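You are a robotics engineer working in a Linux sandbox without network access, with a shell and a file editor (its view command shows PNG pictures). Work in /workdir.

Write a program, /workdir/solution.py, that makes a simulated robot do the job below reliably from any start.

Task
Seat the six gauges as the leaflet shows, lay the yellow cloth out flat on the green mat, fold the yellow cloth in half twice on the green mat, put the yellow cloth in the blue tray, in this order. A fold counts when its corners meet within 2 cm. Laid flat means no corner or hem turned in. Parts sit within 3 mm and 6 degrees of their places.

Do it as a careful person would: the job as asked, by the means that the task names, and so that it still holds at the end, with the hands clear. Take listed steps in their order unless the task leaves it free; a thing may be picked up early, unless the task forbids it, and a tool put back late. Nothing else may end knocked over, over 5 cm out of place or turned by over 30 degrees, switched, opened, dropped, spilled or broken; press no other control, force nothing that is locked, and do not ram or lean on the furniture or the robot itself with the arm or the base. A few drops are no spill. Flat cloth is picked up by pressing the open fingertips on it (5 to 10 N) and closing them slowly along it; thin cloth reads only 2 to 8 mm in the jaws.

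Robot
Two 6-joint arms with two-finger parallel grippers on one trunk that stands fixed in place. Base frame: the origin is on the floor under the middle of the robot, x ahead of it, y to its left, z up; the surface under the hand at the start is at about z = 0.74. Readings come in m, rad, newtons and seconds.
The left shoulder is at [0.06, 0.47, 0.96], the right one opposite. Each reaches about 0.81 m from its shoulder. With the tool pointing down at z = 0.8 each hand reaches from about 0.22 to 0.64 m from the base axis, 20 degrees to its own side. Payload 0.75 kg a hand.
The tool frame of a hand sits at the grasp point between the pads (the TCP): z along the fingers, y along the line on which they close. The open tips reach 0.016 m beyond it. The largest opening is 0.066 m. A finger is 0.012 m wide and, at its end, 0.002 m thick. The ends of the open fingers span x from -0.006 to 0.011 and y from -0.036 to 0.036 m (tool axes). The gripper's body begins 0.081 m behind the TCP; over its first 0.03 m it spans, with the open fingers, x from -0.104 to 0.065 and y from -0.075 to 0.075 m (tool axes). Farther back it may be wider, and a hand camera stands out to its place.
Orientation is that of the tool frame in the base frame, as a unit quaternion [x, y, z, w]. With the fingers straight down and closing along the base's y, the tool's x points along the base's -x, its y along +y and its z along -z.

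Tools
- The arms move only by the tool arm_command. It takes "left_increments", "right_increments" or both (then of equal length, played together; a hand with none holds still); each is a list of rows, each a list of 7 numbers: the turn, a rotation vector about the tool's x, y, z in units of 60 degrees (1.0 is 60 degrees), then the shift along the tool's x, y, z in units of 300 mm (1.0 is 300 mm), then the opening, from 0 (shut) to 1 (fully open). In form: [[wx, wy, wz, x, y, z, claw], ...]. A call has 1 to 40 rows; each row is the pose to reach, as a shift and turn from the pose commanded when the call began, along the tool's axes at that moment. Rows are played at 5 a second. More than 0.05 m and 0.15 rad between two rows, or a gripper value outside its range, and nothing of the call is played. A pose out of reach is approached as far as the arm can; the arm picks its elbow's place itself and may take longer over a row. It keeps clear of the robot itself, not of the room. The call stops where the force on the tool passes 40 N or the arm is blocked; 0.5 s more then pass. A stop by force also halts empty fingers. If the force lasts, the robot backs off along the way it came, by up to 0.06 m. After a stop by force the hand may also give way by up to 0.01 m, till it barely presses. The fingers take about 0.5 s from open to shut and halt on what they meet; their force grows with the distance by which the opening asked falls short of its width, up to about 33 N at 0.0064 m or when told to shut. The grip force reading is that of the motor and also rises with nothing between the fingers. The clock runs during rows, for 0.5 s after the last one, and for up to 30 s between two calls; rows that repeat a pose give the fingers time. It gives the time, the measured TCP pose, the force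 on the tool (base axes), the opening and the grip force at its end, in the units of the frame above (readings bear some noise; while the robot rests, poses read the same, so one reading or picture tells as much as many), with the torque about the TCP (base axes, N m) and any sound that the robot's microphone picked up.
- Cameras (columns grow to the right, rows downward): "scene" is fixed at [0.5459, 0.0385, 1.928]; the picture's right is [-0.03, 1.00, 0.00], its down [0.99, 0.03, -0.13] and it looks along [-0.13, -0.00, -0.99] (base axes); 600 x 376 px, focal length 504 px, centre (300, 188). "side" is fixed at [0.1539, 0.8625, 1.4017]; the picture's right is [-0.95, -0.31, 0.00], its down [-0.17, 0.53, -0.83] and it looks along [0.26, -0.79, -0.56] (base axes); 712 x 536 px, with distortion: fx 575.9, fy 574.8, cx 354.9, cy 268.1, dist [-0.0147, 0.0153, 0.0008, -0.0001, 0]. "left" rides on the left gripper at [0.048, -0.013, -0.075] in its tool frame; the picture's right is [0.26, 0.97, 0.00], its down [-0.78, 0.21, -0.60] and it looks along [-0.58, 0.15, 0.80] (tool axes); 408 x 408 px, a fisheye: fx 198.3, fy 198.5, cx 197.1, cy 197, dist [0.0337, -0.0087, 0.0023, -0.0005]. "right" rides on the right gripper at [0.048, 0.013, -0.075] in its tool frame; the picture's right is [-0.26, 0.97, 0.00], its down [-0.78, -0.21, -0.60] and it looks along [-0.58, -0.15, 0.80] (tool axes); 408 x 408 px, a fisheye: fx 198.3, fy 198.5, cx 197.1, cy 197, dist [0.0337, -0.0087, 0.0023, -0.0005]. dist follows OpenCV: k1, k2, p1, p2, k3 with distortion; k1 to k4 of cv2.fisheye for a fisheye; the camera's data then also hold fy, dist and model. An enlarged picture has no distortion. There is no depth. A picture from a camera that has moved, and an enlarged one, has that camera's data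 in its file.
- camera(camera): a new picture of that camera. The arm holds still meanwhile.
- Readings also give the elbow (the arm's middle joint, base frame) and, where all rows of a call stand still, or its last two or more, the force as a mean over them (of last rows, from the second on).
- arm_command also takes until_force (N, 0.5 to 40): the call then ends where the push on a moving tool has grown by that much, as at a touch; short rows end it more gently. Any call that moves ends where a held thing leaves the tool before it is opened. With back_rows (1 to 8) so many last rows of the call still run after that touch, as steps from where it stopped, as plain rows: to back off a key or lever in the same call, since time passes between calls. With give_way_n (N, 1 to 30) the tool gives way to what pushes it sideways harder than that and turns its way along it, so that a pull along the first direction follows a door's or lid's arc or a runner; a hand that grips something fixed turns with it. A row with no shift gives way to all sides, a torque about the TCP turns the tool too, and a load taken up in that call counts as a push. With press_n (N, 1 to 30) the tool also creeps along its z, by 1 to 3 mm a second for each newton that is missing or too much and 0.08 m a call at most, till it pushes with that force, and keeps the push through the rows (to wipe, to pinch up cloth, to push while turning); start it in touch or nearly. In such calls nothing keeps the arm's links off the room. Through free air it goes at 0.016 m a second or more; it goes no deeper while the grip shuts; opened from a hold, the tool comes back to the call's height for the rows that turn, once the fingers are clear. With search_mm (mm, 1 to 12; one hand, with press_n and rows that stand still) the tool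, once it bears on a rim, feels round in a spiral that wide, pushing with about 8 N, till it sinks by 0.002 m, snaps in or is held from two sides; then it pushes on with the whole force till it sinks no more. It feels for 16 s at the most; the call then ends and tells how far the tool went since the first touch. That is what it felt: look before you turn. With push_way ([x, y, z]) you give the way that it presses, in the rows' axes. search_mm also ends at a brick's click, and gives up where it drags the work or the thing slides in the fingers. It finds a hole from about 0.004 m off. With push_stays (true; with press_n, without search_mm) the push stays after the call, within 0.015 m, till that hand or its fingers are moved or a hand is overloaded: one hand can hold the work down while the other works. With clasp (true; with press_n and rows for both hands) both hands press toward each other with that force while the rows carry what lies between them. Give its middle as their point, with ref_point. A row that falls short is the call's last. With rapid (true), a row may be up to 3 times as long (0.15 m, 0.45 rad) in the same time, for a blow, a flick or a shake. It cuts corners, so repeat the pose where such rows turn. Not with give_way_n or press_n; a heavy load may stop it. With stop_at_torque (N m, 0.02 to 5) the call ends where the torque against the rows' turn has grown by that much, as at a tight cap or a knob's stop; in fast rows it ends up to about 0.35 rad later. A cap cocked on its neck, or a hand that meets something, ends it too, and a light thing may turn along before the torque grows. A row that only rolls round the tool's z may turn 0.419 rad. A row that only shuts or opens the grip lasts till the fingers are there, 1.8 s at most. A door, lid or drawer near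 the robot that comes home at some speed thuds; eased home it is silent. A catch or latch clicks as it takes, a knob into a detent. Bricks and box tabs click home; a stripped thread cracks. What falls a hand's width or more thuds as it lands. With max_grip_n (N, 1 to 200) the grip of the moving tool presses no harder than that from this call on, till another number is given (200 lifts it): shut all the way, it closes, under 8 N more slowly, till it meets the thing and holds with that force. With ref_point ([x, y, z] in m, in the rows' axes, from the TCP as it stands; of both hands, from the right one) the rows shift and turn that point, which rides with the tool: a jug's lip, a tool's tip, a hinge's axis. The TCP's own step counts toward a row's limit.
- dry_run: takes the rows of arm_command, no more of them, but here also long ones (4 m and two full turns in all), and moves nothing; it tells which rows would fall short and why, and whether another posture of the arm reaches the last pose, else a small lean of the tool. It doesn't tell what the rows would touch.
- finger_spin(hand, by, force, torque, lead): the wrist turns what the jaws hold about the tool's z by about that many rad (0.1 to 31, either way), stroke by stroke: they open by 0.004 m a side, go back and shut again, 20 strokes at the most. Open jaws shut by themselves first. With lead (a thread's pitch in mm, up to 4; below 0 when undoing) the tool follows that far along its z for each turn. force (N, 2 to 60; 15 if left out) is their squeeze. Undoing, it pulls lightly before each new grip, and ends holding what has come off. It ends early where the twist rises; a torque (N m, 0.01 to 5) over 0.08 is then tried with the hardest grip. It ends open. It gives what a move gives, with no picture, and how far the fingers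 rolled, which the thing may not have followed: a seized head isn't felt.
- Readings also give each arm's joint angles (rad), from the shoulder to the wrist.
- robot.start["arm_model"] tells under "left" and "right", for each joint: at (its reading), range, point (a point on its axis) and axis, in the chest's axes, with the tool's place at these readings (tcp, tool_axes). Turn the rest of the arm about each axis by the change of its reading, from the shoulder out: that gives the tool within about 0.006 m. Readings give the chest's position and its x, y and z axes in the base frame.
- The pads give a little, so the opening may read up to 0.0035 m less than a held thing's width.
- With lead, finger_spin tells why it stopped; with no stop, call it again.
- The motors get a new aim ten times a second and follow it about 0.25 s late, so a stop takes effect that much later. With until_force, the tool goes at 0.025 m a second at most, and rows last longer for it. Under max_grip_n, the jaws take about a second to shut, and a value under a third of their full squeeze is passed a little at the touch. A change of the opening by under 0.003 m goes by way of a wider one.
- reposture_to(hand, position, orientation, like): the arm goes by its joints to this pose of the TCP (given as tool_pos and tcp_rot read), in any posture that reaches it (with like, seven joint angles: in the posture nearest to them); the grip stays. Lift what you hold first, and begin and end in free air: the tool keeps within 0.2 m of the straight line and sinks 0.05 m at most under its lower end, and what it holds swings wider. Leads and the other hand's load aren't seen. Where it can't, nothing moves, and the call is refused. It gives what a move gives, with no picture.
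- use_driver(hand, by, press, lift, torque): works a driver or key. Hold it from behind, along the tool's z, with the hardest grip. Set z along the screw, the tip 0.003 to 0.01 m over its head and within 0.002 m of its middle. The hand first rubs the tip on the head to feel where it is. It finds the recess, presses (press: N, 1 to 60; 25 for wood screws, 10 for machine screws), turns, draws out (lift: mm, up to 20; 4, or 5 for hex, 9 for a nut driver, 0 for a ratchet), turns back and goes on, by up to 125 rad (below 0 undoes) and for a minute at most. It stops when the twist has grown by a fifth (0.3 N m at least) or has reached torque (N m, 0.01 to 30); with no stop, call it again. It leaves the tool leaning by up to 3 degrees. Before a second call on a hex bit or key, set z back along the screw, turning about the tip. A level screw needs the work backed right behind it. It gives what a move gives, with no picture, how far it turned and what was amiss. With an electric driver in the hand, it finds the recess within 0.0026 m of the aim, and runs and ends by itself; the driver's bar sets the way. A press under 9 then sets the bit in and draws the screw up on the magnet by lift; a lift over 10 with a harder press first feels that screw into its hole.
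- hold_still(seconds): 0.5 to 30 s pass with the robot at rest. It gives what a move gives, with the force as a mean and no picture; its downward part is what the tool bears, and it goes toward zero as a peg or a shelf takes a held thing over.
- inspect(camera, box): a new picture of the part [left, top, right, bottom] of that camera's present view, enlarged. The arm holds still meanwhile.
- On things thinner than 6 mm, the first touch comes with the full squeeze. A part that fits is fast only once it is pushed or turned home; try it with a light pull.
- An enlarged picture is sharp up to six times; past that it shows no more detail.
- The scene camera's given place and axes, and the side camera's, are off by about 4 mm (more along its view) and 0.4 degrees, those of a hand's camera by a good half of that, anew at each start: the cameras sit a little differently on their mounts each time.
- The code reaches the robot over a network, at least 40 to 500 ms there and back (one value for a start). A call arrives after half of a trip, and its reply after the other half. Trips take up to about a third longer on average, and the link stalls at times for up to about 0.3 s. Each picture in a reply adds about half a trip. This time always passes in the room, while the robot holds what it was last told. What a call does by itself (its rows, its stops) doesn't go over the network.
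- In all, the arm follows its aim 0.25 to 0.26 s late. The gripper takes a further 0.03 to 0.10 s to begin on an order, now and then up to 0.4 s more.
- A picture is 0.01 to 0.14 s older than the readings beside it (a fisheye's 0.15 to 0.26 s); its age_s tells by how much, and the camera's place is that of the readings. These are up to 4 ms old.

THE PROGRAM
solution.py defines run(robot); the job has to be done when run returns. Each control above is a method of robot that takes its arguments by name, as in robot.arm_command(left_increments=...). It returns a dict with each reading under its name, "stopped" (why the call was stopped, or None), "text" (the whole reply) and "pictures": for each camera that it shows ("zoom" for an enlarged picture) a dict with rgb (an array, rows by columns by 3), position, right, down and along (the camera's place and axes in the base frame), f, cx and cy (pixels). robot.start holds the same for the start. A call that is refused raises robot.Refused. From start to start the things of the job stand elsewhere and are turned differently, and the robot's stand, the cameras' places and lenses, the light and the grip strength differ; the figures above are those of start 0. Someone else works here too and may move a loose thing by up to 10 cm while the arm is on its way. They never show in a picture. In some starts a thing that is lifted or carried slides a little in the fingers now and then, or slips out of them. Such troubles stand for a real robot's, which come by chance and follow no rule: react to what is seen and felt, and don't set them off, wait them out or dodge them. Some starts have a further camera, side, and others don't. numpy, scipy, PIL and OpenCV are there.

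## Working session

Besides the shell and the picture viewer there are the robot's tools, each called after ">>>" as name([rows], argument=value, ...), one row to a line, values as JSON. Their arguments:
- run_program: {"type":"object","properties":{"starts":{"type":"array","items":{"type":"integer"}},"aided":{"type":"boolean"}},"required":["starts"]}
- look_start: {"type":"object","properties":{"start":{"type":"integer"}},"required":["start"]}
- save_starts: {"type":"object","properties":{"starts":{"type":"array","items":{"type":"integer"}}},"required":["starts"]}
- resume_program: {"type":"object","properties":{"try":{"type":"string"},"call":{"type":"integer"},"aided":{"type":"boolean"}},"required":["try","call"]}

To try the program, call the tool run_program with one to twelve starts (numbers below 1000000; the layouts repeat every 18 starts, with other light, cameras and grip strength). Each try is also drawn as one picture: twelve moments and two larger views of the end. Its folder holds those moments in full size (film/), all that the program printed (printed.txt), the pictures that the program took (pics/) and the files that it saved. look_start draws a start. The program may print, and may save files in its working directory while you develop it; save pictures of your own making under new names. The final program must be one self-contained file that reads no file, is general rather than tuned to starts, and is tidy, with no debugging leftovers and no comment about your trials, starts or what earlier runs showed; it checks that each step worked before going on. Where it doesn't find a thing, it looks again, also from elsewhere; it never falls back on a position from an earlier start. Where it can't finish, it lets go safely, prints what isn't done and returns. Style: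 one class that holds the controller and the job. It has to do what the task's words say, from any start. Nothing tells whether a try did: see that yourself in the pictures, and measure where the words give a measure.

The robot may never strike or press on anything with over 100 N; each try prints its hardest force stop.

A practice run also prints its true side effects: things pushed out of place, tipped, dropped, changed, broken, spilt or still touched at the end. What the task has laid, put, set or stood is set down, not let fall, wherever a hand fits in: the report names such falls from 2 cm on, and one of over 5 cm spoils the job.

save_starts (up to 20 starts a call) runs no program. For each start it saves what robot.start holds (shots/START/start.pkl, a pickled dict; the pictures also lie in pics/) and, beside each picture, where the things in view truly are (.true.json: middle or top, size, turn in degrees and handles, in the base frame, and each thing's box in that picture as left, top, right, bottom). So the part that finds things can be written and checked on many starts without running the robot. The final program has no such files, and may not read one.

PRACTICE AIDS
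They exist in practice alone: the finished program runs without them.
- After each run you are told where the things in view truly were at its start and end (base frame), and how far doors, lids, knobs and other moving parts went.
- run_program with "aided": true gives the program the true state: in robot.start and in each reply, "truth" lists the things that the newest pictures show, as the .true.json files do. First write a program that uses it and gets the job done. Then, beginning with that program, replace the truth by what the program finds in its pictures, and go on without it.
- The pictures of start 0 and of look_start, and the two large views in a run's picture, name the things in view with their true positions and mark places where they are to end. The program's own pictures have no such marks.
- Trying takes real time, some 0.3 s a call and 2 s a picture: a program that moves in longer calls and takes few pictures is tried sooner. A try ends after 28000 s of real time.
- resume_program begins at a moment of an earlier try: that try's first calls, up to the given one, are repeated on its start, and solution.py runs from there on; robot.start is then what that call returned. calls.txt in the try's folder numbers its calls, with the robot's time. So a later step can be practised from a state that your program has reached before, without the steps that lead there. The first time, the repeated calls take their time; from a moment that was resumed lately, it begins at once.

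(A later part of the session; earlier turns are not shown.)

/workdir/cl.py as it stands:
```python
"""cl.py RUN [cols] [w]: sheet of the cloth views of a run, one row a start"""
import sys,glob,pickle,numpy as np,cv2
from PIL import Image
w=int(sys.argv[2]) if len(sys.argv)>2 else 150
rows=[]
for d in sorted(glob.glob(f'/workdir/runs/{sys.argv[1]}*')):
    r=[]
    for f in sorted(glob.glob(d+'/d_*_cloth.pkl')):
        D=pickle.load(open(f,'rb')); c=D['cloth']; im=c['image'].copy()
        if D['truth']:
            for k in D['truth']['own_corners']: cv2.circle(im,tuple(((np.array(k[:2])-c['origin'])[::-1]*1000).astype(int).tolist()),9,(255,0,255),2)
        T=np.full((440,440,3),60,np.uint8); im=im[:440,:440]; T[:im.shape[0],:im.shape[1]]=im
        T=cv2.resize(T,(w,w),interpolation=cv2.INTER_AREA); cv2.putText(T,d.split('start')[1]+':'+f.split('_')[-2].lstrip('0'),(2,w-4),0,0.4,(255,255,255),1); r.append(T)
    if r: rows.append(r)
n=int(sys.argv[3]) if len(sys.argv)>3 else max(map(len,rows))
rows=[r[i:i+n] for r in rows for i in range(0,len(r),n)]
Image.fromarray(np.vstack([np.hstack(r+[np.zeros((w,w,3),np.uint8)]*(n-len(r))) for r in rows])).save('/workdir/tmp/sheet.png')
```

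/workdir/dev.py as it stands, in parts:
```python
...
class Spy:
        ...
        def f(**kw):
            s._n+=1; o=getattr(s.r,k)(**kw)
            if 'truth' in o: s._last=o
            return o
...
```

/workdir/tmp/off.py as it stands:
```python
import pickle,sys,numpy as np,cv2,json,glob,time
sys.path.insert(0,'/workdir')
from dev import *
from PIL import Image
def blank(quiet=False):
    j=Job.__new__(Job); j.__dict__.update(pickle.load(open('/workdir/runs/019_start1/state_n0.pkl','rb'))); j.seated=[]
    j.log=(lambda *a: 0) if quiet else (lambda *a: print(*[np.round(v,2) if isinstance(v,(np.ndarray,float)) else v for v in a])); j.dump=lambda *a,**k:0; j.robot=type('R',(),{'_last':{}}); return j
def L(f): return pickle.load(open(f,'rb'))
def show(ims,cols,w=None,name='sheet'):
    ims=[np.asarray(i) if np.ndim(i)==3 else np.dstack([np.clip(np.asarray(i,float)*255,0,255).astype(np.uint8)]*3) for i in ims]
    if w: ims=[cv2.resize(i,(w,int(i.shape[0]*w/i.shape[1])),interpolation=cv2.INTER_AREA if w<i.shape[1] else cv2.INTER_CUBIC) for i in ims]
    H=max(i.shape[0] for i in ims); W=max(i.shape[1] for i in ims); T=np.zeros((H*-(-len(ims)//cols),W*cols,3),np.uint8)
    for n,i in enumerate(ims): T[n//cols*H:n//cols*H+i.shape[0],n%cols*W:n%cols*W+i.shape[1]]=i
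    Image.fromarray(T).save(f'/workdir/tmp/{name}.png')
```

>>> run_program(starts=[0,1,2,3,4,5,7,8,11,12], aided=true)

```text
start 0: the program ran to its end; ended at 465 s after 227 calls; force stops 0; side effects: none; picture: runs/029_start0/film.png
truly, at the start (base frame, m): green plug gauge middle [0.396, 0.455, 0.778], turned 117.0 degrees; orange plug gauge middle [0.449, 0.182, 0.778], turned -88.0 degrees; blue plug gauge middle [0.429, 0.287, 0.778], turned 132.0 degrees; black plug gauge middle [0.367, 0.279, 0.778], turned -102.0 degrees; small ring gauge middle [0.382, 0.208, 0.748], turned -111.0 degrees; large ring gauge middle [0.416, 0.368, 0.75], turned -20.0 degrees; yellow cloth middle [0.371, -0.418, 0.763], its own corners [[0.286, -0.414, 0.754], [0.326, -0.487, 0.742], [0.335, -0.472, 0.775], [0.435, -0.321, 0.741]], 20% lying open; green mat top [0.461, -0.03, 0.743], turned 90.0 degrees; cloth tray top [0.586, -0.365, 0.744], turned -90.0 degrees; gauge stand middle [0.536, 0.305, 0.762], turned -90.0 degrees
truly, at the end (base frame, m): green plug gauge middle [0.396, 0.455, 0.778], turned 117.0 degrees; orange plug gauge middle [0.449, 0.182, 0.778], turned -88.0 degrees; blue plug gauge middle [0.429, 0.287, 0.778], turned 132.0 degrees; black plug gauge middle [0.367, 0.279, 0.778], turned -102.0 degrees; small ring gauge middle [0.382, 0.208, 0.748], turned -111.0 degrees; large ring gauge middle [0.416, 0.368, 0.75], turned -20.0 degrees; yellow cloth middle [0.51, -0.035, 0.749], its own corners [[0.461, 0.122, 0.757], [0.324, -0.05, 0.744], [0.501, -0.195, 0.745], [0.542, -0.014, 0.744]], 70% lying open; green mat top [0.461, -0.03, 0.743], turned 90.0 degrees; cloth tray top [0.586, -0.365, 0.744], turned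 -90.0 degrees

start 1: the program ran to its end; ended at 460 s after 263 calls; force stops 0; side effects: none; picture: runs/029_start1/film.png
truly, at the start (base frame, m): green plug gauge middle [0.341, 0.231, 0.778], turned -74.0 degrees; orange plug gauge middle [0.33, 0.326, 0.778], turned -102.0 degrees; blue plug gauge middle [0.43, 0.564, 0.778], turned 67.0 degrees; black plug gauge middle [0.47, 0.445, 0.778], turned -1.0 degrees; small ring gauge middle [0.372, 0.417, 0.748], turned -155.0 degrees; large ring gauge middle [0.526, 0.507, 0.75], turned 5.0 degrees; yellow cloth middle [0.414, -0.378, 0.759], its own corners [[0.354, -0.329, 0.765], [0.393, -0.428, 0.742], [0.354, -0.422, 0.741], [0.449, -0.274, 0.741]], 19% lying open; green mat top [0.511, 0.02, 0.743], turned 90.0 degrees; cloth tray top [0.636, -0.315, 0.744], turned -90.0 degrees; gauge stand middle [0.586, 0.355, 0.762], turned -90.0 degrees
truly, at the end (base frame, m): green plug gauge middle [0.341, 0.231, 0.778], turned -74.0 degrees; orange plug gauge middle [0.33, 0.326, 0.778], turned -102.0 degrees; blue plug gauge middle [0.43, 0.564, 0.778], turned 67.0 degrees; black plug gauge middle [0.47, 0.445, 0.778], turned -1.0 degrees; small ring gauge middle [0.372, 0.417, 0.748], turned -155.0 degrees; large ring gauge middle [0.526, 0.507, 0.75], turned 5.0 degrees; yellow cloth middle [0.546, 0.008, 0.746], its own corners [[0.628, 0.132, 0.765], [0.415, 0.156, 0.754], [0.399, -0.122, 0.744], [0.598, -0.12, 0.756]], 82% lying open; green mat top [0.511, 0.02, 0.743], turned 90.0 degrees; cloth tray top [0.636, -0.315, 0.744], turned -90.0 degrees

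start 2: the program crashed; ended at 132 s after 86 calls; force stops 0; side effects: gauge cloth on the floor; picture: runs/029_start2/film.png
truly, at the start (base frame, m): green plug gauge middle [0.304, 0.08, 0.778], turned -22.0 degrees; orange plug gauge middle [0.355, 0.314, 0.778], turned -51.0 degrees; blue plug gauge middle [0.424, 0.256, 0.778], turned -6.0 degrees; black plug gauge middle [0.32, 0.217, 0.778], turned -40.0 degrees; small ring gauge middle [0.415, 0.347, 0.748], turned -18.0 degrees; large ring gauge middle [0.379, 0.111, 0.75], turned 79.0 degrees; yellow cloth middle [0.389, -0.525, 0.76], its own corners [[0.323, -0.467, 0.767], [0.364, -0.608, 0.742], [0.347, -0.574, 0.783], [0.394, -0.398, 0.741]], 23% lying open; green mat top [0.461, -0.13, 0.743], turned 90.0 degrees; cloth tray top [0.586, -0.465, 0.744], turned -90.0 degrees; gauge stand middle [0.536, 0.205, 0.762], turned -90.0 degrees; blue tray middle [0.586, -0.465, 0.755], turned -90.0 degrees
truly, at the end (base frame, m): green plug gauge middle [0.304, 0.08, 0.778], turned -22.0 degrees; orange plug gauge middle [0.355, 0.314, 0.778], turned -51.0 degrees; blue plug gauge middle [0.424, 0.256, 0.778], turned -6.0 degrees; black plug gauge middle [0.32, 0.217, 0.778], turned -40.0 degrees; small ring gauge middle [0.415, 0.347, 0.748], turned -18.0 degrees; large ring gauge middle [0.379, 0.111, 0.75], turned 79.0 degrees; yellow cloth middle [0.203, -0.241, 0.009], its own corners [[0.282, -0.237, 0.006], [0.026, -0.285, 0.003], [0.209, -0.242, 0.002], [0.344, -0.177, 0.001]], 44% lying open; green mat top [0.461, -0.13, 0.743], turned 90.0 degrees; cloth tray top [0.586, -0.465, 0.744], turned -90.0 degrees
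Traceback (most recent call last):
  File "solution.py", line 1538, in run
    cloth=j.look_at_cloth(); t=j.truth('yellow cloth'); j.log('CLOTH',9,'area',cloth['area']/0.09,t and t['lies_open'],t and t['top_z']); j.save_state('end')
  File "solution.py", line 1249, in look_at_cloth
    raise Trouble("the yellow cloth is not in view")
<run_path>.Trouble: the yellow cloth is not in view

start 3: the program crashed; ended at 179 s after 113 calls; force stops 0; side effects: gauge cloth is still touched; picture: runs/029_start3/film.png
truly, at the start (base frame, m): green plug gauge middle [0.359, 0.158, 0.778], turned 139.0 degrees; orange plug gauge middle [0.404, 0.238, 0.778], turned 56.0 degrees; blue plug gauge middle [0.359, 0.373, 0.778], turned 77.0 degrees; black plug gauge middle [0.493, 0.293, 0.778], turned -75.0 degrees; small ring gauge middle [0.341, 0.296, 0.748], turned 77.0 degrees; large ring gauge middle [0.483, 0.192, 0.75], turned -93.0 degrees; yellow cloth middle [0.414, -0.431, 0.757], its own corners [[0.323, -0.428, 0.741], [0.39, -0.515, 0.742], [0.428, -0.516, 0.77], [0.453, -0.299, 0.742]], 28% lying open; green mat top [0.511, -0.08, 0.743], turned 90.0 degrees; cloth tray top [0.636, -0.415, 0.744], turned -90.0 degrees; blue tray middle [0.636, -0.415, 0.755], turned -90.0 degrees; gauge stand middle [0.586, 0.255, 0.762], turned -90.0 degrees
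truly, at the end (base frame, m): green plug gauge middle [0.359, 0.158, 0.778], turned 139.0 degrees; orange plug gauge middle [0.404, 0.238, 0.778], turned 56.0 degrees; blue plug gauge middle [0.359, 0.373, 0.778], turned 77.0 degrees; black plug gauge middle [0.493, 0.293, 0.778], turned -75.0 degrees; small ring gauge middle [0.341, 0.296, 0.748], turned 77.0 degrees; large ring gauge middle [0.483, 0.192, 0.75], turned -93.0 degrees; yellow cloth middle [0.156, -0.221, 0.865], its own corners [[0.106, -0.274, 0.836], [0.19, -0.174, 0.688], [0.085, -0.291, 0.834], [0.101, -0.206, 1.048]], 23% lying open; green mat top [0.511, -0.08, 0.743], turned 90.0 degrees; cloth tray top [0.636, -0.415, 0.744], turned -90.0 degrees
Traceback (most recent call last):
  File "solution.py", line 1538, in run
    cloth=j.look_at_cloth(); t=j.truth('yellow cloth'); j.log('CLOTH',9,'area',cloth['area']/0.09,t and t['lies_open'],t and t['top_z']); j.save_state('end')
  File "solution.py", line 1249, in look_at_cloth
    raise Trouble("the yellow cloth is not in view")
<run_path>.Trouble: the yellow cloth is not in view

start 4: the program ran to its end; ended at 273 s after 175 calls; force stops 0; side effects: gauge cloth on the floor; picture: runs/029_start4/film.png
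truly, at the start (base frame, m): green plug gauge middle [0.548, 0.408, 0.778], turned 90.0 degrees; orange plug gauge middle [0.392, 0.222, 0.778], turned 108.0 degrees; blue plug gauge middle [0.465, 0.452, 0.778], turned -143.0 degrees; black plug gauge middle [0.409, 0.29, 0.778], turned 135.0 degrees; small ring gauge middle [0.524, 0.318, 0.748], turned 100.0 degrees; large ring gauge middle [0.52, 0.236, 0.75], turned 157.0 degrees; yellow cloth middle [0.467, -0.405, 0.766], its own corners [[0.39, -0.392, 0.777], [0.471, -0.473, 0.742], [0.438, -0.471, 0.764], [0.486, -0.292, 0.741]], 19% lying open; green mat top [0.561, -0.03, 0.743], turned 90.0 degrees; cloth tray top [0.686, -0.365, 0.744], turned -90.0 degrees
truly, at the end (base frame, m): green plug gauge middle [0.548, 0.408, 0.778], turned 90.0 degrees; orange plug gauge middle [0.392, 0.222, 0.778], turned 108.0 degrees; blue plug gauge middle [0.465, 0.452, 0.778], turned -143.0 degrees; black plug gauge middle [0.409, 0.29, 0.778], turned 135.0 degrees; small ring gauge middle [0.524, 0.318, 0.748], turned 100.0 degrees; large ring gauge middle [0.52, 0.236, 0.75], turned 157.0 degrees; yellow cloth middle [0.3, -0.084, 0.012], its own corners [[0.234, -0.234, 0.007], [0.362, -0.128, 0.001], [0.416, -0.019, 0.002], [0.208, 0.012, 0.067]], 45% lying open; green mat top [0.561, -0.03, 0.743], turned 90.0 degrees; cloth tray top [0.686, -0.365, 0.744], turned -90.0 degrees

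start 5: the program ran to its end; ended at 467 s after 258 calls; force stops 1, the hardest at 40 N; side effects: none; picture: runs/029_start5/film.png
truly, at the start (base frame, m): green plug gauge middle [0.396, 0.424, 0.778], turned -175.0 degrees; orange plug gauge middle [0.29, 0.345, 0.778], turned 66.0 degrees; blue plug gauge middle [0.466, 0.57, 0.778], turned 43.0 degrees; black plug gauge middle [0.312, 0.459, 0.778], turned 74.0 degrees; small ring gauge middle [0.324, 0.541, 0.748], turned 170.0 degrees; large ring gauge middle [0.391, 0.348, 0.75], turned -123.0 degrees; yellow cloth middle [0.32, -0.278, 0.762], its own corners [[0.28, -0.208, 0.763], [0.29, -0.348, 0.742], [0.268, -0.312, 0.785], [0.363, -0.171, 0.741]], 21% lying open; green mat top [0.461, 0.07, 0.743], turned 90.0 degrees; cloth tray top [0.586, -0.265, 0.744], turned -90.0 degrees; gauge stand middle [0.536, 0.405, 0.762], turned -90.0 degrees; blue tray middle [0.586, -0.265, 0.755], turned -90.0 degrees; knurled spindle nut middle [0.506, 0.64, 0.749], turned -90.0 degrees
truly, at the end (base frame, m): green plug gauge middle [0.396, 0.424, 0.778], turned -175.0 degrees; orange plug gauge middle [0.29, 0.345, 0.778], turned 66.0 degrees; blue plug gauge middle [0.466, 0.57, 0.778], turned 43.0 degrees; black plug gauge middle [0.312, 0.459, 0.778], turned 74.0 degrees; small ring gauge middle [0.324, 0.541, 0.748], turned 170.0 degrees; large ring gauge middle [0.391, 0.348, 0.75], turned -123.0 degrees; yellow cloth middle [0.495, 0.019, 0.746], its own corners [[0.632, 0.147, 0.762], [0.604, -0.103, 0.749], [0.359, -0.135, 0.744], [0.347, 0.163, 0.744]], 89% lying open; green mat top [0.461, 0.07, 0.743], turned 90.0 degrees; cloth tray top [0.586, -0.265, 0.744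], turned -90.0 degrees

start 7: the program ran to its end; ended at 470 s after 216 calls; force stops 2, the hardest at 40 N; side effects: none; picture: runs/029_start7/film.png
truly, at the start (base frame, m): green plug gauge middle [0.484, 0.467, 0.778], turned 177.0 degrees; orange plug gauge middle [0.368, 0.253, 0.778], turned -34.0 degrees; blue plug gauge middle [0.544, 0.392, 0.778], turned 83.0 degrees; black plug gauge middle [0.435, 0.273, 0.778], turned -10.0 degrees; small ring gauge middle [0.456, 0.35, 0.748], turned 23.0 degrees; large ring gauge middle [0.429, 0.206, 0.75], turned -86.0 degrees; yellow cloth middle [0.392, -0.421, 0.762], its own corners [[0.32, -0.421, 0.77], [0.367, -0.497, 0.742], [0.356, -0.473, 0.777], [0.414, -0.316, 0.741]], 20% lying open; green mat top [0.511, -0.08, 0.743], turned 90.0 degrees; cloth tray top [0.636, -0.415, 0.744], turned -90.0 degrees; gauge stand middle [0.586, 0.255, 0.762], turned -90.0 degrees
truly, at the end (base frame, m): green plug gauge middle [0.484, 0.467, 0.778], turned 177.0 degrees; orange plug gauge middle [0.368, 0.253, 0.778], turned -34.0 degrees; blue plug gauge middle [0.544, 0.392, 0.778], turned 83.0 degrees; black plug gauge middle [0.435, 0.273, 0.778], turned -10.0 degrees; small ring gauge middle [0.456, 0.35, 0.748], turned 23.0 degrees; large ring gauge middle [0.429, 0.206, 0.75], turned -86.0 degrees; yellow cloth middle [0.57, -0.042, 0.752], its own corners [[0.686, 0.085, 0.768], [0.482, -0.02, 0.744], [0.606, -0.235, 0.754], [0.463, -0.046, 0.745]], 36% lying open; green mat top [0.511, -0.08, 0.743], turned 90.0 degrees; cloth tray top [0.636, -0.415, 0.744], turned -90.0 degrees

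start 8: the program ran to its end; ended at 237 s after 171 calls; force stops 1, the hardest at 40 N; side effects: gauge cloth on the floor; picture: runs/029_start8/film.png
truly, at the start (base frame, m): green plug gauge middle [0.49, 0.268, 0.778], turned -117.0 degrees; orange plug gauge middle [0.486, 0.221, 0.778], turned 19.0 degrees; blue plug gauge middle [0.332, 0.305, 0.778], turned -124.0 degrees; black plug gauge middle [0.34, 0.245, 0.778], turned -2.0 degrees; small ring gauge middle [0.446, 0.375, 0.748], turned 133.0 degrees; large ring gauge middle [0.476, 0.478, 0.75], turned 43.0 degrees; yellow cloth middle [0.382, -0.397, 0.761], its own corners [[0.317, -0.393, 0.763], [0.343, -0.469, 0.742], [0.319, -0.442, 0.769], [0.428, -0.301, 0.741]], 20% lying open; green mat top [0.511, -0.03, 0.743], turned 90.0 degrees; cloth tray top [0.636, -0.365, 0.744], turned -90.0 degrees; blue tray middle [0.636, -0.365, 0.755], turned -90.0 degrees; gauge stand middle [0.586, 0.305, 0.762], turned -90.0 degrees
truly, at the end (base frame, m): green plug gauge middle [0.49, 0.268, 0.778], turned -117.0 degrees; orange plug gauge middle [0.486, 0.221, 0.778], turned 19.0 degrees; blue plug gauge middle [0.332, 0.305, 0.778], turned -124.0 degrees; black plug gauge middle [0.34, 0.245, 0.778], turned -2.0 degrees; small ring gauge middle [0.446, 0.375, 0.748], turned 133.0 degrees; large ring gauge middle [0.476, 0.478, 0.75], turned 43.0 degrees; yellow cloth middle [0.248, 0.07, 0.028], its own corners [[0.332, -0.009, 0.001], [0.314, 0.234, 0.012], [0.099, 0.113, 0.063], [0.219, -0.076, 0.047]], 57% lying open; green mat top [0.511, -0.03, 0.743], turned 90.0 degrees; cloth tray top [0.636, -0.365, 0.744], turned -90.0 degrees

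start 11: the program ran to its end; ended at 410 s after 253 calls; force stops 3, the hardest at 40 N; side effects: none; picture: runs/029_start11/film.png
truly, at the start (base frame, m): green plug gauge middle [0.415, 0.409, 0.778], turned 58.0 degrees; orange plug gauge middle [0.345, 0.155, 0.778], turned -159.0 degrees; blue plug gauge middle [0.331, 0.231, 0.778], turned 63.0 degrees; black plug gauge middle [0.43, 0.14, 0.778], turned 1.0 degrees; small ring gauge middle [0.335, 0.406, 0.748], turned -140.0 degrees; large ring gauge middle [0.422, 0.241, 0.75], turned 90.0 degrees; yellow cloth middle [0.362, -0.429, 0.763], its own corners [[0.284, -0.436, 0.756], [0.348, -0.496, 0.742], [0.31, -0.474, 0.768], [0.378, -0.315, 0.741]], 20% lying open; green mat top [0.461, -0.08, 0.743], turned 90.0 degrees; cloth tray top [0.586, -0.415, 0.744], turned -90.0 degrees; gauge stand middle [0.536, 0.255, 0.762], turned -90.0 degrees; blue tray middle [0.586, -0.415, 0.755], turned -90.0 degrees
truly, at the end (base frame, m): green plug gauge middle [0.415, 0.409, 0.778], turned 58.0 degrees; orange plug gauge middle [0.345, 0.155, 0.778], turned -159.0 degrees; blue plug gauge middle [0.331, 0.231, 0.778], turned 63.0 degrees; black plug gauge middle [0.43, 0.14, 0.778], turned 1.0 degrees; small ring gauge middle [0.335, 0.406, 0.748], turned -140.0 degrees; large ring gauge middle [0.422, 0.241, 0.75], turned 90.0 degrees; yellow cloth middle [0.293, 0.05, 0.756], its own corners [[0.241, -0.102, 0.741], [0.297, 0.005, 0.746], [0.372, 0.079, 0.744], [0.275, 0.012, 0.76]], 31% lying open; green mat top [0.461, -0.08, 0.743], turned 90.0 degrees; cloth tray top [0.586, -0.415, 0.744], turned -90.0 degrees

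start 12: the program ran to its end; ended at 434 s after 246 calls; force stops 3, the hardest at 40 N; side effects: none; picture: runs/029_start12/film.png
truly, at the start (base frame, m): green plug gauge middle [0.332, 0.485, 0.778], turned -101.0 degrees; orange plug gauge middle [0.366, 0.378, 0.778], turned 106.0 degrees; blue plug gauge middle [0.48, 0.399, 0.778], turned 97.0 degrees; black plug gauge middle [0.334, 0.264, 0.778], turned -15.0 degrees; small ring gauge middle [0.461, 0.469, 0.748], turned -41.0 degrees; large ring gauge middle [0.438, 0.297, 0.75], turned 126.0 degrees; yellow cloth middle [0.408, -0.368, 0.761], its own corners [[0.333, -0.391, 0.744], [0.402, -0.44, 0.742], [0.384, -0.418, 0.787], [0.423, -0.282, 0.745]], 19% lying open; green mat top [0.511, 0.02, 0.743], turned 90.0 degrees; cloth tray top [0.636, -0.315, 0.744], turned -90.0 degrees; gauge stand middle [0.586, 0.355, 0.762], turned -90.0 degrees
truly, at the end (base frame, m): green plug gauge middle [0.332, 0.485, 0.778], turned -101.0 degrees; orange plug gauge middle [0.366, 0.378, 0.778], turned 106.0 degrees; blue plug gauge middle [0.48, 0.399, 0.778], turned 97.0 degrees; black plug gauge middle [0.334, 0.264, 0.778], turned -15.0 degrees; small ring gauge middle [0.461, 0.469, 0.748], turned -41.0 degrees; large ring gauge middle [0.438, 0.297, 0.75], turned 126.0 degrees; yellow cloth middle [0.544, -0.004, 0.746], its own corners [[0.39, 0.13, 0.748], [0.676, 0.121, 0.745], [0.705, -0.127, 0.762], [0.424, -0.136, 0.766]], 91% lying open; green mat top [0.511, 0.02, 0.743], turned 90.0 degrees; cloth tray top [0.636, -0.315, 0.744], turned -90.0 degrees
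```

```bash
cd /workdir && for s in 2 3 4 8; do echo "== $s"; grep -h "CLOTH\|LAY\|TWO\|ONE\|TROUB\|LOST\|PINCH\|TAUT" runs/029_start$s/log.txt | uniq -f3 | cut -c1-150 | head -26; done; python3 cl.py 029 150 10
```

```text
== 2
[c23 t26 w39] CLOTH 0 area 0.2029 0.23 0.793
[c23 t26 w45] ONE right 0.9 12.77
[c29 t44 w65] PINCH right 0.003 33.5
[c36 t61 w99] CLOTH 1 area 0.3811 0.38 0.799
[c36 t61 w99] TWO 2.15 0.9 0.9 d 0.1559 turned -15.08 [-89, 44] any 0.011 0.012 0.05 any 0.011 0.012 0.05
[c42 t73 w109] PINCH left 0.0023 27.4
[c48 t84 w127] PINCH right 0.002 33.2
[c51 t89 w137] TAUT 0.1593 [0.1369 0.142 0.145 ]
[c51 t89 w137] LAY far 0.06 start -0.2209 span 0.145 endz 0.757 -52.49 139.1
[c52 t91 w140] TROUBLE the left hand cannot reach [ 0.52 -0.06 0.76]
[c57 t98 w149] CLOTH 2 area 0.0473 0.44 0.046
[c57 t98 w149] ONE left 0 5.038
[c58 t102 w151] TROUBLE a pose is out of reach
[c62 t107 w154] TROUBLE the yellow cloth is not in view
== 3
[c22 t24 w35] CLOTH 0 area 0.2307 0.28 0.797
[c22 t24 w41] ONE right 0.9 8.015
[c28 t38 w53] PINCH right 0.0022 23.7
[c35 t55 w76] CLOTH 1 area 0.3124 0.33 0.782
[c35 t55 w77] TWO 2.188 0.9 0.1 d 0.3051 turned 2.474 [19, 47] any 0.011 0.012 0.05 any 0.011 0.012 0.05
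[c41 t66 w87] PINCH left 0 23.1
[c47 t78 w109] PINCH left 0.0022 13.5
[c53 t87 w132] PINCH right 0.0011 29.4
[c59 t95 w146] TAUT 0.31 [0.2493 0.2603 0.2746 0.2865 0.2993 0.3106]
[c59 t95 w146] LAY far 0.08 start -0.2767 span 0.3106 endz 0.749 -122.8 20.92
[c67 t110 w166] CLOTH 2 area 0.597 0.61 0.768
[c67 t110 w167] TWO 2.959 0.9 0.9 d 0.2966 turned 58.4 [43, 45] any 0.011 0.012 0.05 any 0.011 0.012 0.05
[c73 t126 w184] PINCH left 0.0022 28.3
[c79 t136 w204] PINCH right 0.0025 25.4
[c83 t143 w219] TAUT 0.286 [0.2486 0.2586 0.2643 0.2685]
[c83 t143 w219] LAY far 0.07 start -0.2767 span 0.2685 endz 0.749 -96.85 6.623
[c89 t157 w249] TROUBLE the yellow cloth is not in view
== 4
[c22 t27 w39] CLOTH 0 area 0.1233 0.19 0.816
[c22 t27 w39] ONE right 0.9 6.522
[c28 t40 w58] PINCH right 0.0046 18.1
[c35 t59 w94] CLOTH 1 area 0.2548 0.26 0.789
[c35 t59 w94] TWO 1.562 0.9 0.9 d 0.207 turned -27.94 [-42, 45] any 0.011 0.012 0.05 any 0.011 0.012 0.05
[c41 t72 w107] PINCH left 0.0024 28
[c47 t88 w132] PINCH right 0.0017 28
[c56 t100 w155] TAUT 0.2679 [0.1757 0.1871 0.2008 0.211 0.2221 0.2329 0.2412 0.2466 0.2509]
[c56 t100 w155] LAY far 0.06 start -0.3222 span 0.2509 endz 0.749 -30.75 12.05
[c57 t103 w160] TROUBLE the left hand cannot reach [0.62 0.09 0.75]
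[c62 t108 w170] CLOTH 2 area 0.1407 0.45 0.067
[c62 t108 w170] TWO -0.8 0.1 0 d 0.1479 turned 8.325 [44, -1] any 0.011 0.012 0.05 any 0.011 0.012 0.05
[c68 t118 w187] PINCH left 0 20.5
[c74 t127 w203] PINCH left 0 21.5
[c79 t133 w216] CLOTH 3 area 0.1406 0.45 0.067
[c79 t133 w216] TWO -0.7999 0.1 0 d 0.1482 turned 8.409 [44, 0] any 0.011 0.012 0.05 any 0.011 0.012 0.05
[c85 t144 w231] PINCH left 0 21.9
[c96 t158 w252] CLOTH 4 area 0.1404 0.45 0.067
[c96 t158 w252] TWO -0.7987 0.1 0 d 0.1482 turned 8.495 [46, -1] any 0.011 0.012 0.05 any 0.011 0.012 0.05
[c102 t169 w265] PINCH left 0 22.1
[c108 t176 w274] PINCH left 0 21.8
[c113 t183 w285] CLOTH 5 area 0.1405 0.45 0.067
[c113 t183 w286] TWO -0.8192 0.1 0 d 0.1471 turned 8.672 [43, -1] any 0.011 0.012 0.05 any 0.011 0.012 0.05
[c119 t194 w302] PINCH left 0 20.4
[c125 t202 w315] PINCH left 0 21.9
[c130 t208 w326] CLOTH 6 area 0.1403 0.45 0.067
== 8
[c23 t24 w37] CLOTH 0 area 0.1812 0.2 0.791
[c23 t24 w39] ONE right 0 6.378
[c29 t36 w56] PINCH right 0.0046 31.1
[c36 t52 w83] CLOTH 1 area 0.3559 0.36 0.798
[c36 t52 w84] TWO 1.675 0.9 0.1 d 0.2505 turned -18.83 [0, 0] any 0.011 0.012 0.05 any 0.011 0.012 0.05
[c42 t63 w96] PINCH left 0.0022 30.8
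[c48 t79 w128] PINCH right 0.0034 31.3
[c57 t90 w157] TAUT 0.321 [0.2303 0.2412 0.2521 0.2599 0.2668 0.274 0.2804 0.2872 0.2922]
[c57 t90 w157] LAY far 0.13 start -0.26 span 0.2922 endz 0.765 -15.62 61.17
[c58 t91 w159] TROUBLE stopped in row 2 (left hand): the force on the tool passed its limit at 40 N (the readings are from after the stop); the comman
[c63 t96 w168] CLOTH 2 area 0.1523 0.57 0.089
[c63 t96 w168] TWO -0.1866 0 0.1 d 0.1658 turned -16.3 [-9, -45] any 0.011 0.012 0.05 any 0.011 0.012 0.05
[c69 t105 w180] PINCH left 0 24.1
[c75 t113 w191] PINCH left 0 24.3
[c80 t118 w199] CLOTH 3 area 0.1565 0.57 0.089
[c80 t118 w199] TWO 0.05311 0.1 0.1 d 0.1552 turned 17.4 [1, 45] any 0.011 0.012 0.05 any 0.011 0.012 0.05
[c81 t121 w202] TROUBLE a pose is out of reach
[c86 t126 w210] CLOTH 4 area 0.1526 0.57 0.089
[c86 t126 w210] TWO -0.1611 0 0.1 d 0.1663 turned -16.36 [-9, -44] any 0.011 0.012 0.05 any 0.011 0.012 0.05
[c92 t135 w222] PINCH left 0 24.5
[c98 t142 w232] PINCH left 0 24.1
[c103 t148 w239] CLOTH 5 area 0.1505 0.57 0.089
[c103 t148 w239] TWO -0.2066 0 0.1 d 0.1648 turned -16.12 [-9, -47] any 0.011 0.012 0.05 any 0.011 0.012 0.05
[c109 t157 w250] PINCH left 0 22.7
[c115 t164 w260] PINCH left 0 24.5
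[c120 t170 w266] CLOTH 6 area 0.1508 0.57 0.089
```

View /workdir/tmp/sheet.png

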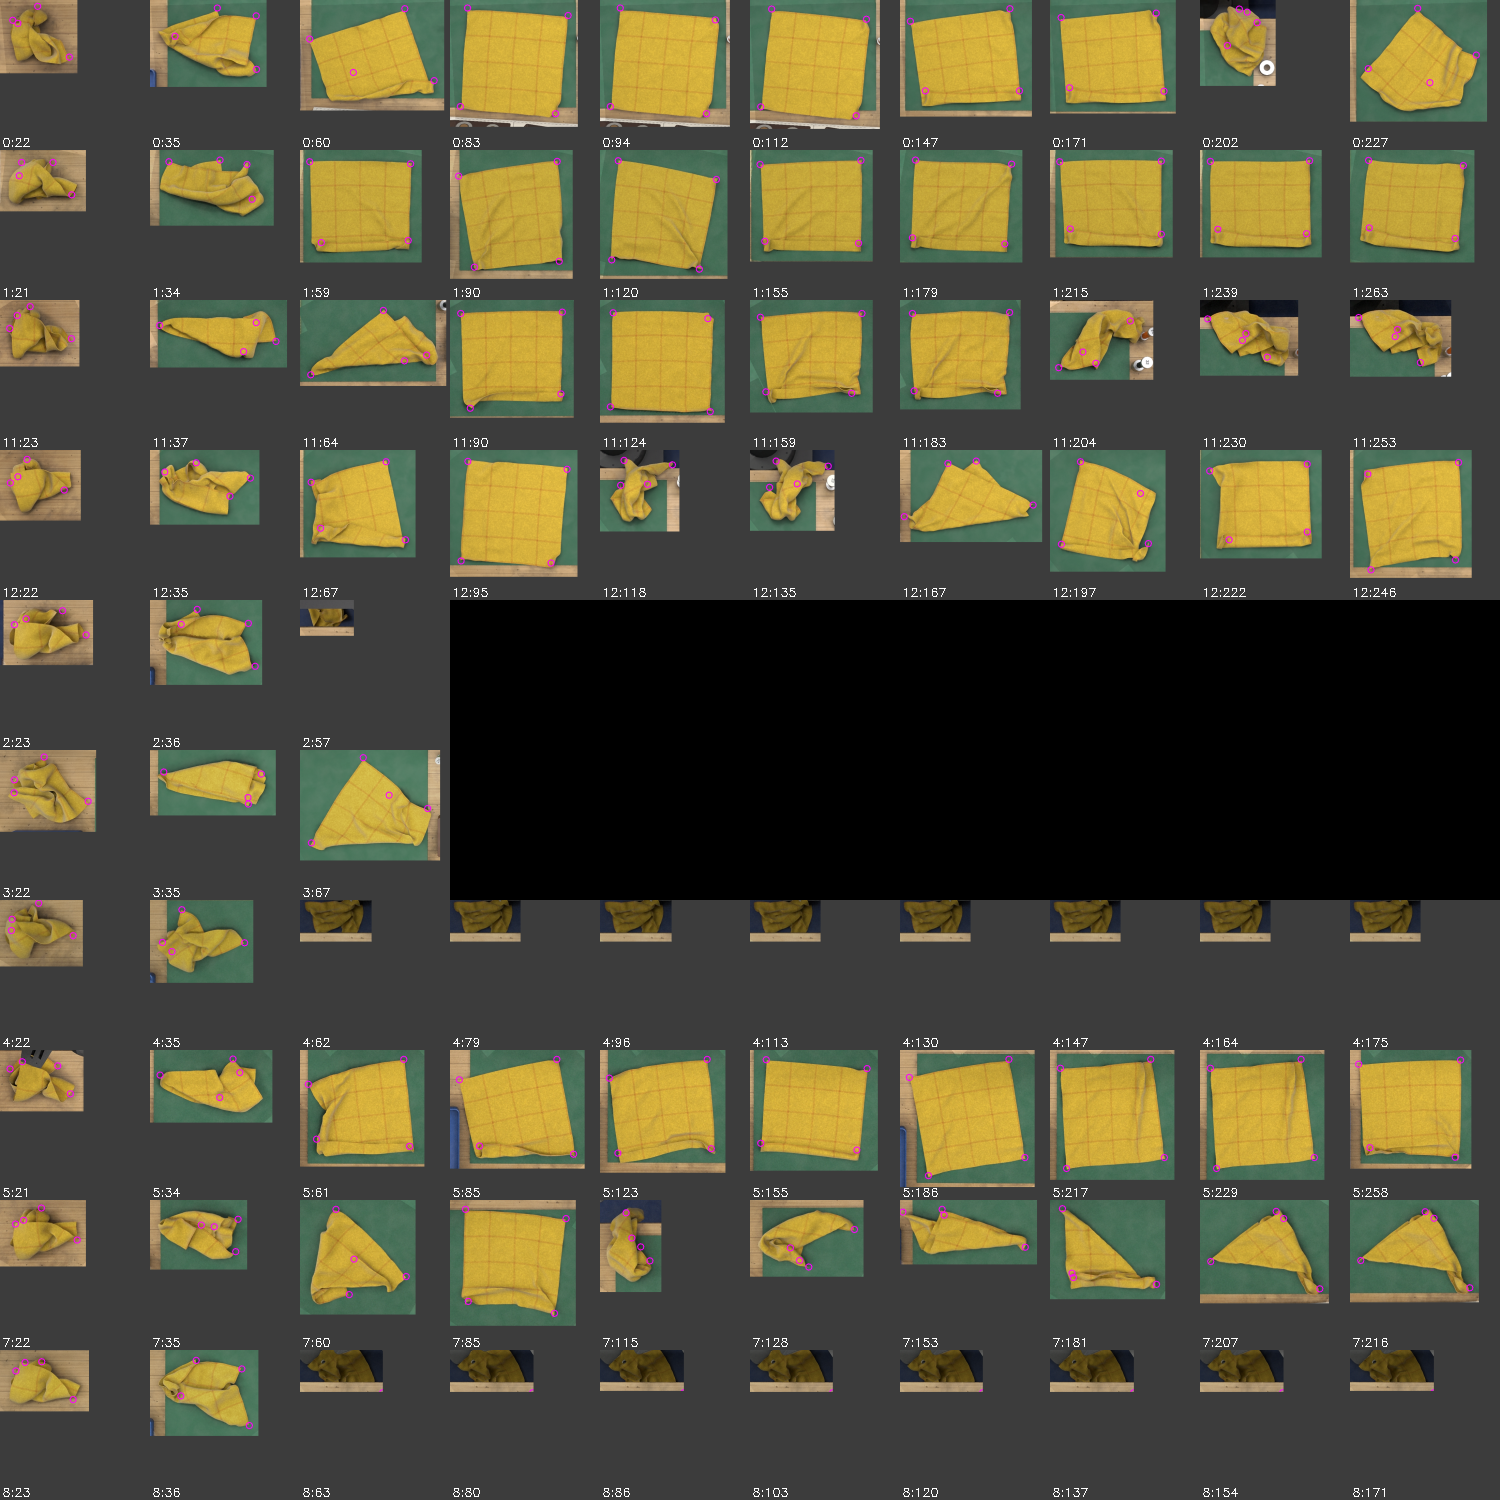

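```bash
cd /workdir && grep -h "CLOTH\|LAY\|TWO\|ONE\|TROUB\|LOST\|PINCH\|corner-from" runs/029_start1/log.txt | cut -c1-130 | sed -n '12,200p' | grep -v "corner-from" | head -40; ls runs/029_start1/z_* | head -20; python3 -c "
import sys; sys.path.insert(0,'tmp')
from off import *
F=sorted(glob.glob('runs/029_start1/z_*'))
ims=[np.array(Image.open(f)) for f in F[-18:]]
show(ims,6,320)
print([f[-18:] for f in F[-18:]])"
```

```text
[c59 t118 w157] CLOTH 2 area 0.8541 0.87 0.773
[c59 t118 w157] TWO 3.48 0.9 0.9 d 0.2967 turned -0.7307 [89, 45] x 0.003 0.009 0.04 e 0.012 0.014 0.06
[c65 t131 w168] PINCH left 0.0016 33
[c72 t147 w194] PINCH right 0.0033 6.6
[c77 t154 w210] LAY far 0.14 start -0.25 span 0.274 endz 0.757 -48.5 3.312
[c90 t171 w245] CLOTH 3 area 0.9128 0.93 0.78
[c90 t171 w245] TWO 3.375 0.9 0.9 d 0.2907 turned 8.979 [-44, 46] e 0.012 0.014 0.05 e 0.007 0.014 0.05
[c96 t184 w257] PINCH left 0.0022 20.5
[c103 t200 w280] PINCH right 0.0013 27
[c108 t207 w290] LAY far 0.13 start -0.26 span 0.2705 endz 0.749 -2.254 5.842
[c120 t224 w323] CLOTH 4 area 0.8865 0.9 0.782
[c120 t224 w323] TWO 3.427 0.9 0.9 d 0.2949 turned -10.3 [-46, 44] e 0.007 0.014 0.05 e 0.003 0.004 0.05
[c126 t241 w344] PINCH left 0.0016 32.9
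[c133 t252 w359] PINCH right 0 24.4
[c139 t260 w371] PINCH right 0.0021 33.3
[c144 t267 w386] LAY far 0.14 start -0.25 span 0.2689 endz 0.757 -0.3813 4.646
[c155 t284 w416] CLOTH 5 area 0.8505 0.86 0.771
[c155 t284 w416] TWO 3.441 0.9 0.9 d 0.2967 turned 2.529 [-44, 43] e 0.012 0.014 0.06 e 0.003 0.009 0.06
[c161 t300 w436] PINCH left 0.0032 9.7
[c168 t311 w457] PINCH right 0 23.3
[c174 t320 w472] PINCH right 0 26.1
[c179 t325 w479] CLOTH 6 area 0.8177 0.84 0.771
[c179 t325 w479] TWO 3.326 0.9 0.9 d 0.282 turned -2.339 [-47, 43] e 0.007 0.004 0.04 e 0.012 0.014 0.04
[c185 t337 w491] PINCH left 0.0019 33
[c192 t353 w515] PINCH right 0.0003 32.6
[c198 t362 w528] PINCH right 0.0097 31.5
[c204 t370 w540] LAY far 0.14 start -0.25 span 0.2753 endz 0.765 -3.936 -6.95
[c215 t386 w564] CLOTH 7 area 0.8168 0.83 0.766
[c215 t386 w564] TWO 3.46 0.9 0.9 d 0.2975 turned 0.6273 [88, 47] x 0.007 0.004 0.05 e 0.003 0.004 0.05
[c221 t398 w574] PINCH left 0.0011 33.1
[c228 t409 w593] PINCH right 0 26
[c234 t417 w607] PINCH right 0 25.6
[c239 t423 w613] CLOTH 8 area 0.8192 0.84 0.765
[c239 t423 w613] TWO 3.409 0.9 0.9 d 0.2898 turned 0.8916 [-46, -89] e 0.012 0.009 0.05 x 0.012 0.004 0.05
[c245 t435 w625] PINCH left 0.0079 28
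[c252 t446 w643] PINCH right 0 23
[c258 t454 w658] PINCH right 0 25.4
[c263 t459 w665] CLOTH 9 area 0.8042 0.82 0.766
runs/029_start1/z_0066_pinleft.jpg
runs/029_start1/z_0073_pinright.jpg
runs/029_start1/z_0080_hang.jpg
runs/029_start1/z_0082_end.jpg
runs/029_start1/z_0083_endleft.jpg
runs/029_start1/z_0084_endright.jpg
runs/029_start1/z_0097_pinleft.jpg
runs/029_start1/z_0104_pinright.jpg
runs/029_start1/z_0110_hang.jpg
runs/029_start1/z_0112_end.jpg
runs/029_start1/z_0113_endleft.jpg
runs/029_start1/z_0114_endright.jpg
runs/029_start1/z_0127_pinleft.jpg
runs/029_start1/z_0140_pinright.jpg
runs/029_start1/z_0146_hang.jpg
runs/029_start1/z_0148_end.jpg
runs/029_start1/z_0149_endleft.jpg
runs/029_start1/z_0150_endright.jpg
runs/029_start1/z_0162_pinleft.jpg
runs/029_start1/z_0186_pinleft.jpg
['rt1/z_0112_end.jpg', 'z_0113_endleft.jpg', '_0114_endright.jpg', 'z_0127_pinleft.jpg', '_0140_pinright.jpg', 't1/z_0146_hang.jpg', 'rt1/z_0148_end.jpg', 'z_0149_endleft.jpg', '_0150_endright.jpg', 'z_0162_pinleft.jpg', 'z_0186_pinleft.jpg', '_0199_pinright.jpg', 't1/z_0206_hang.jpg', 'rt1/z_0208_end.jpg', 'z_0209_endleft.jpg', '_0210_endright.jpg', 'z_0222_pinleft.jpg', 'z_0246_pinleft.jpg']
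```

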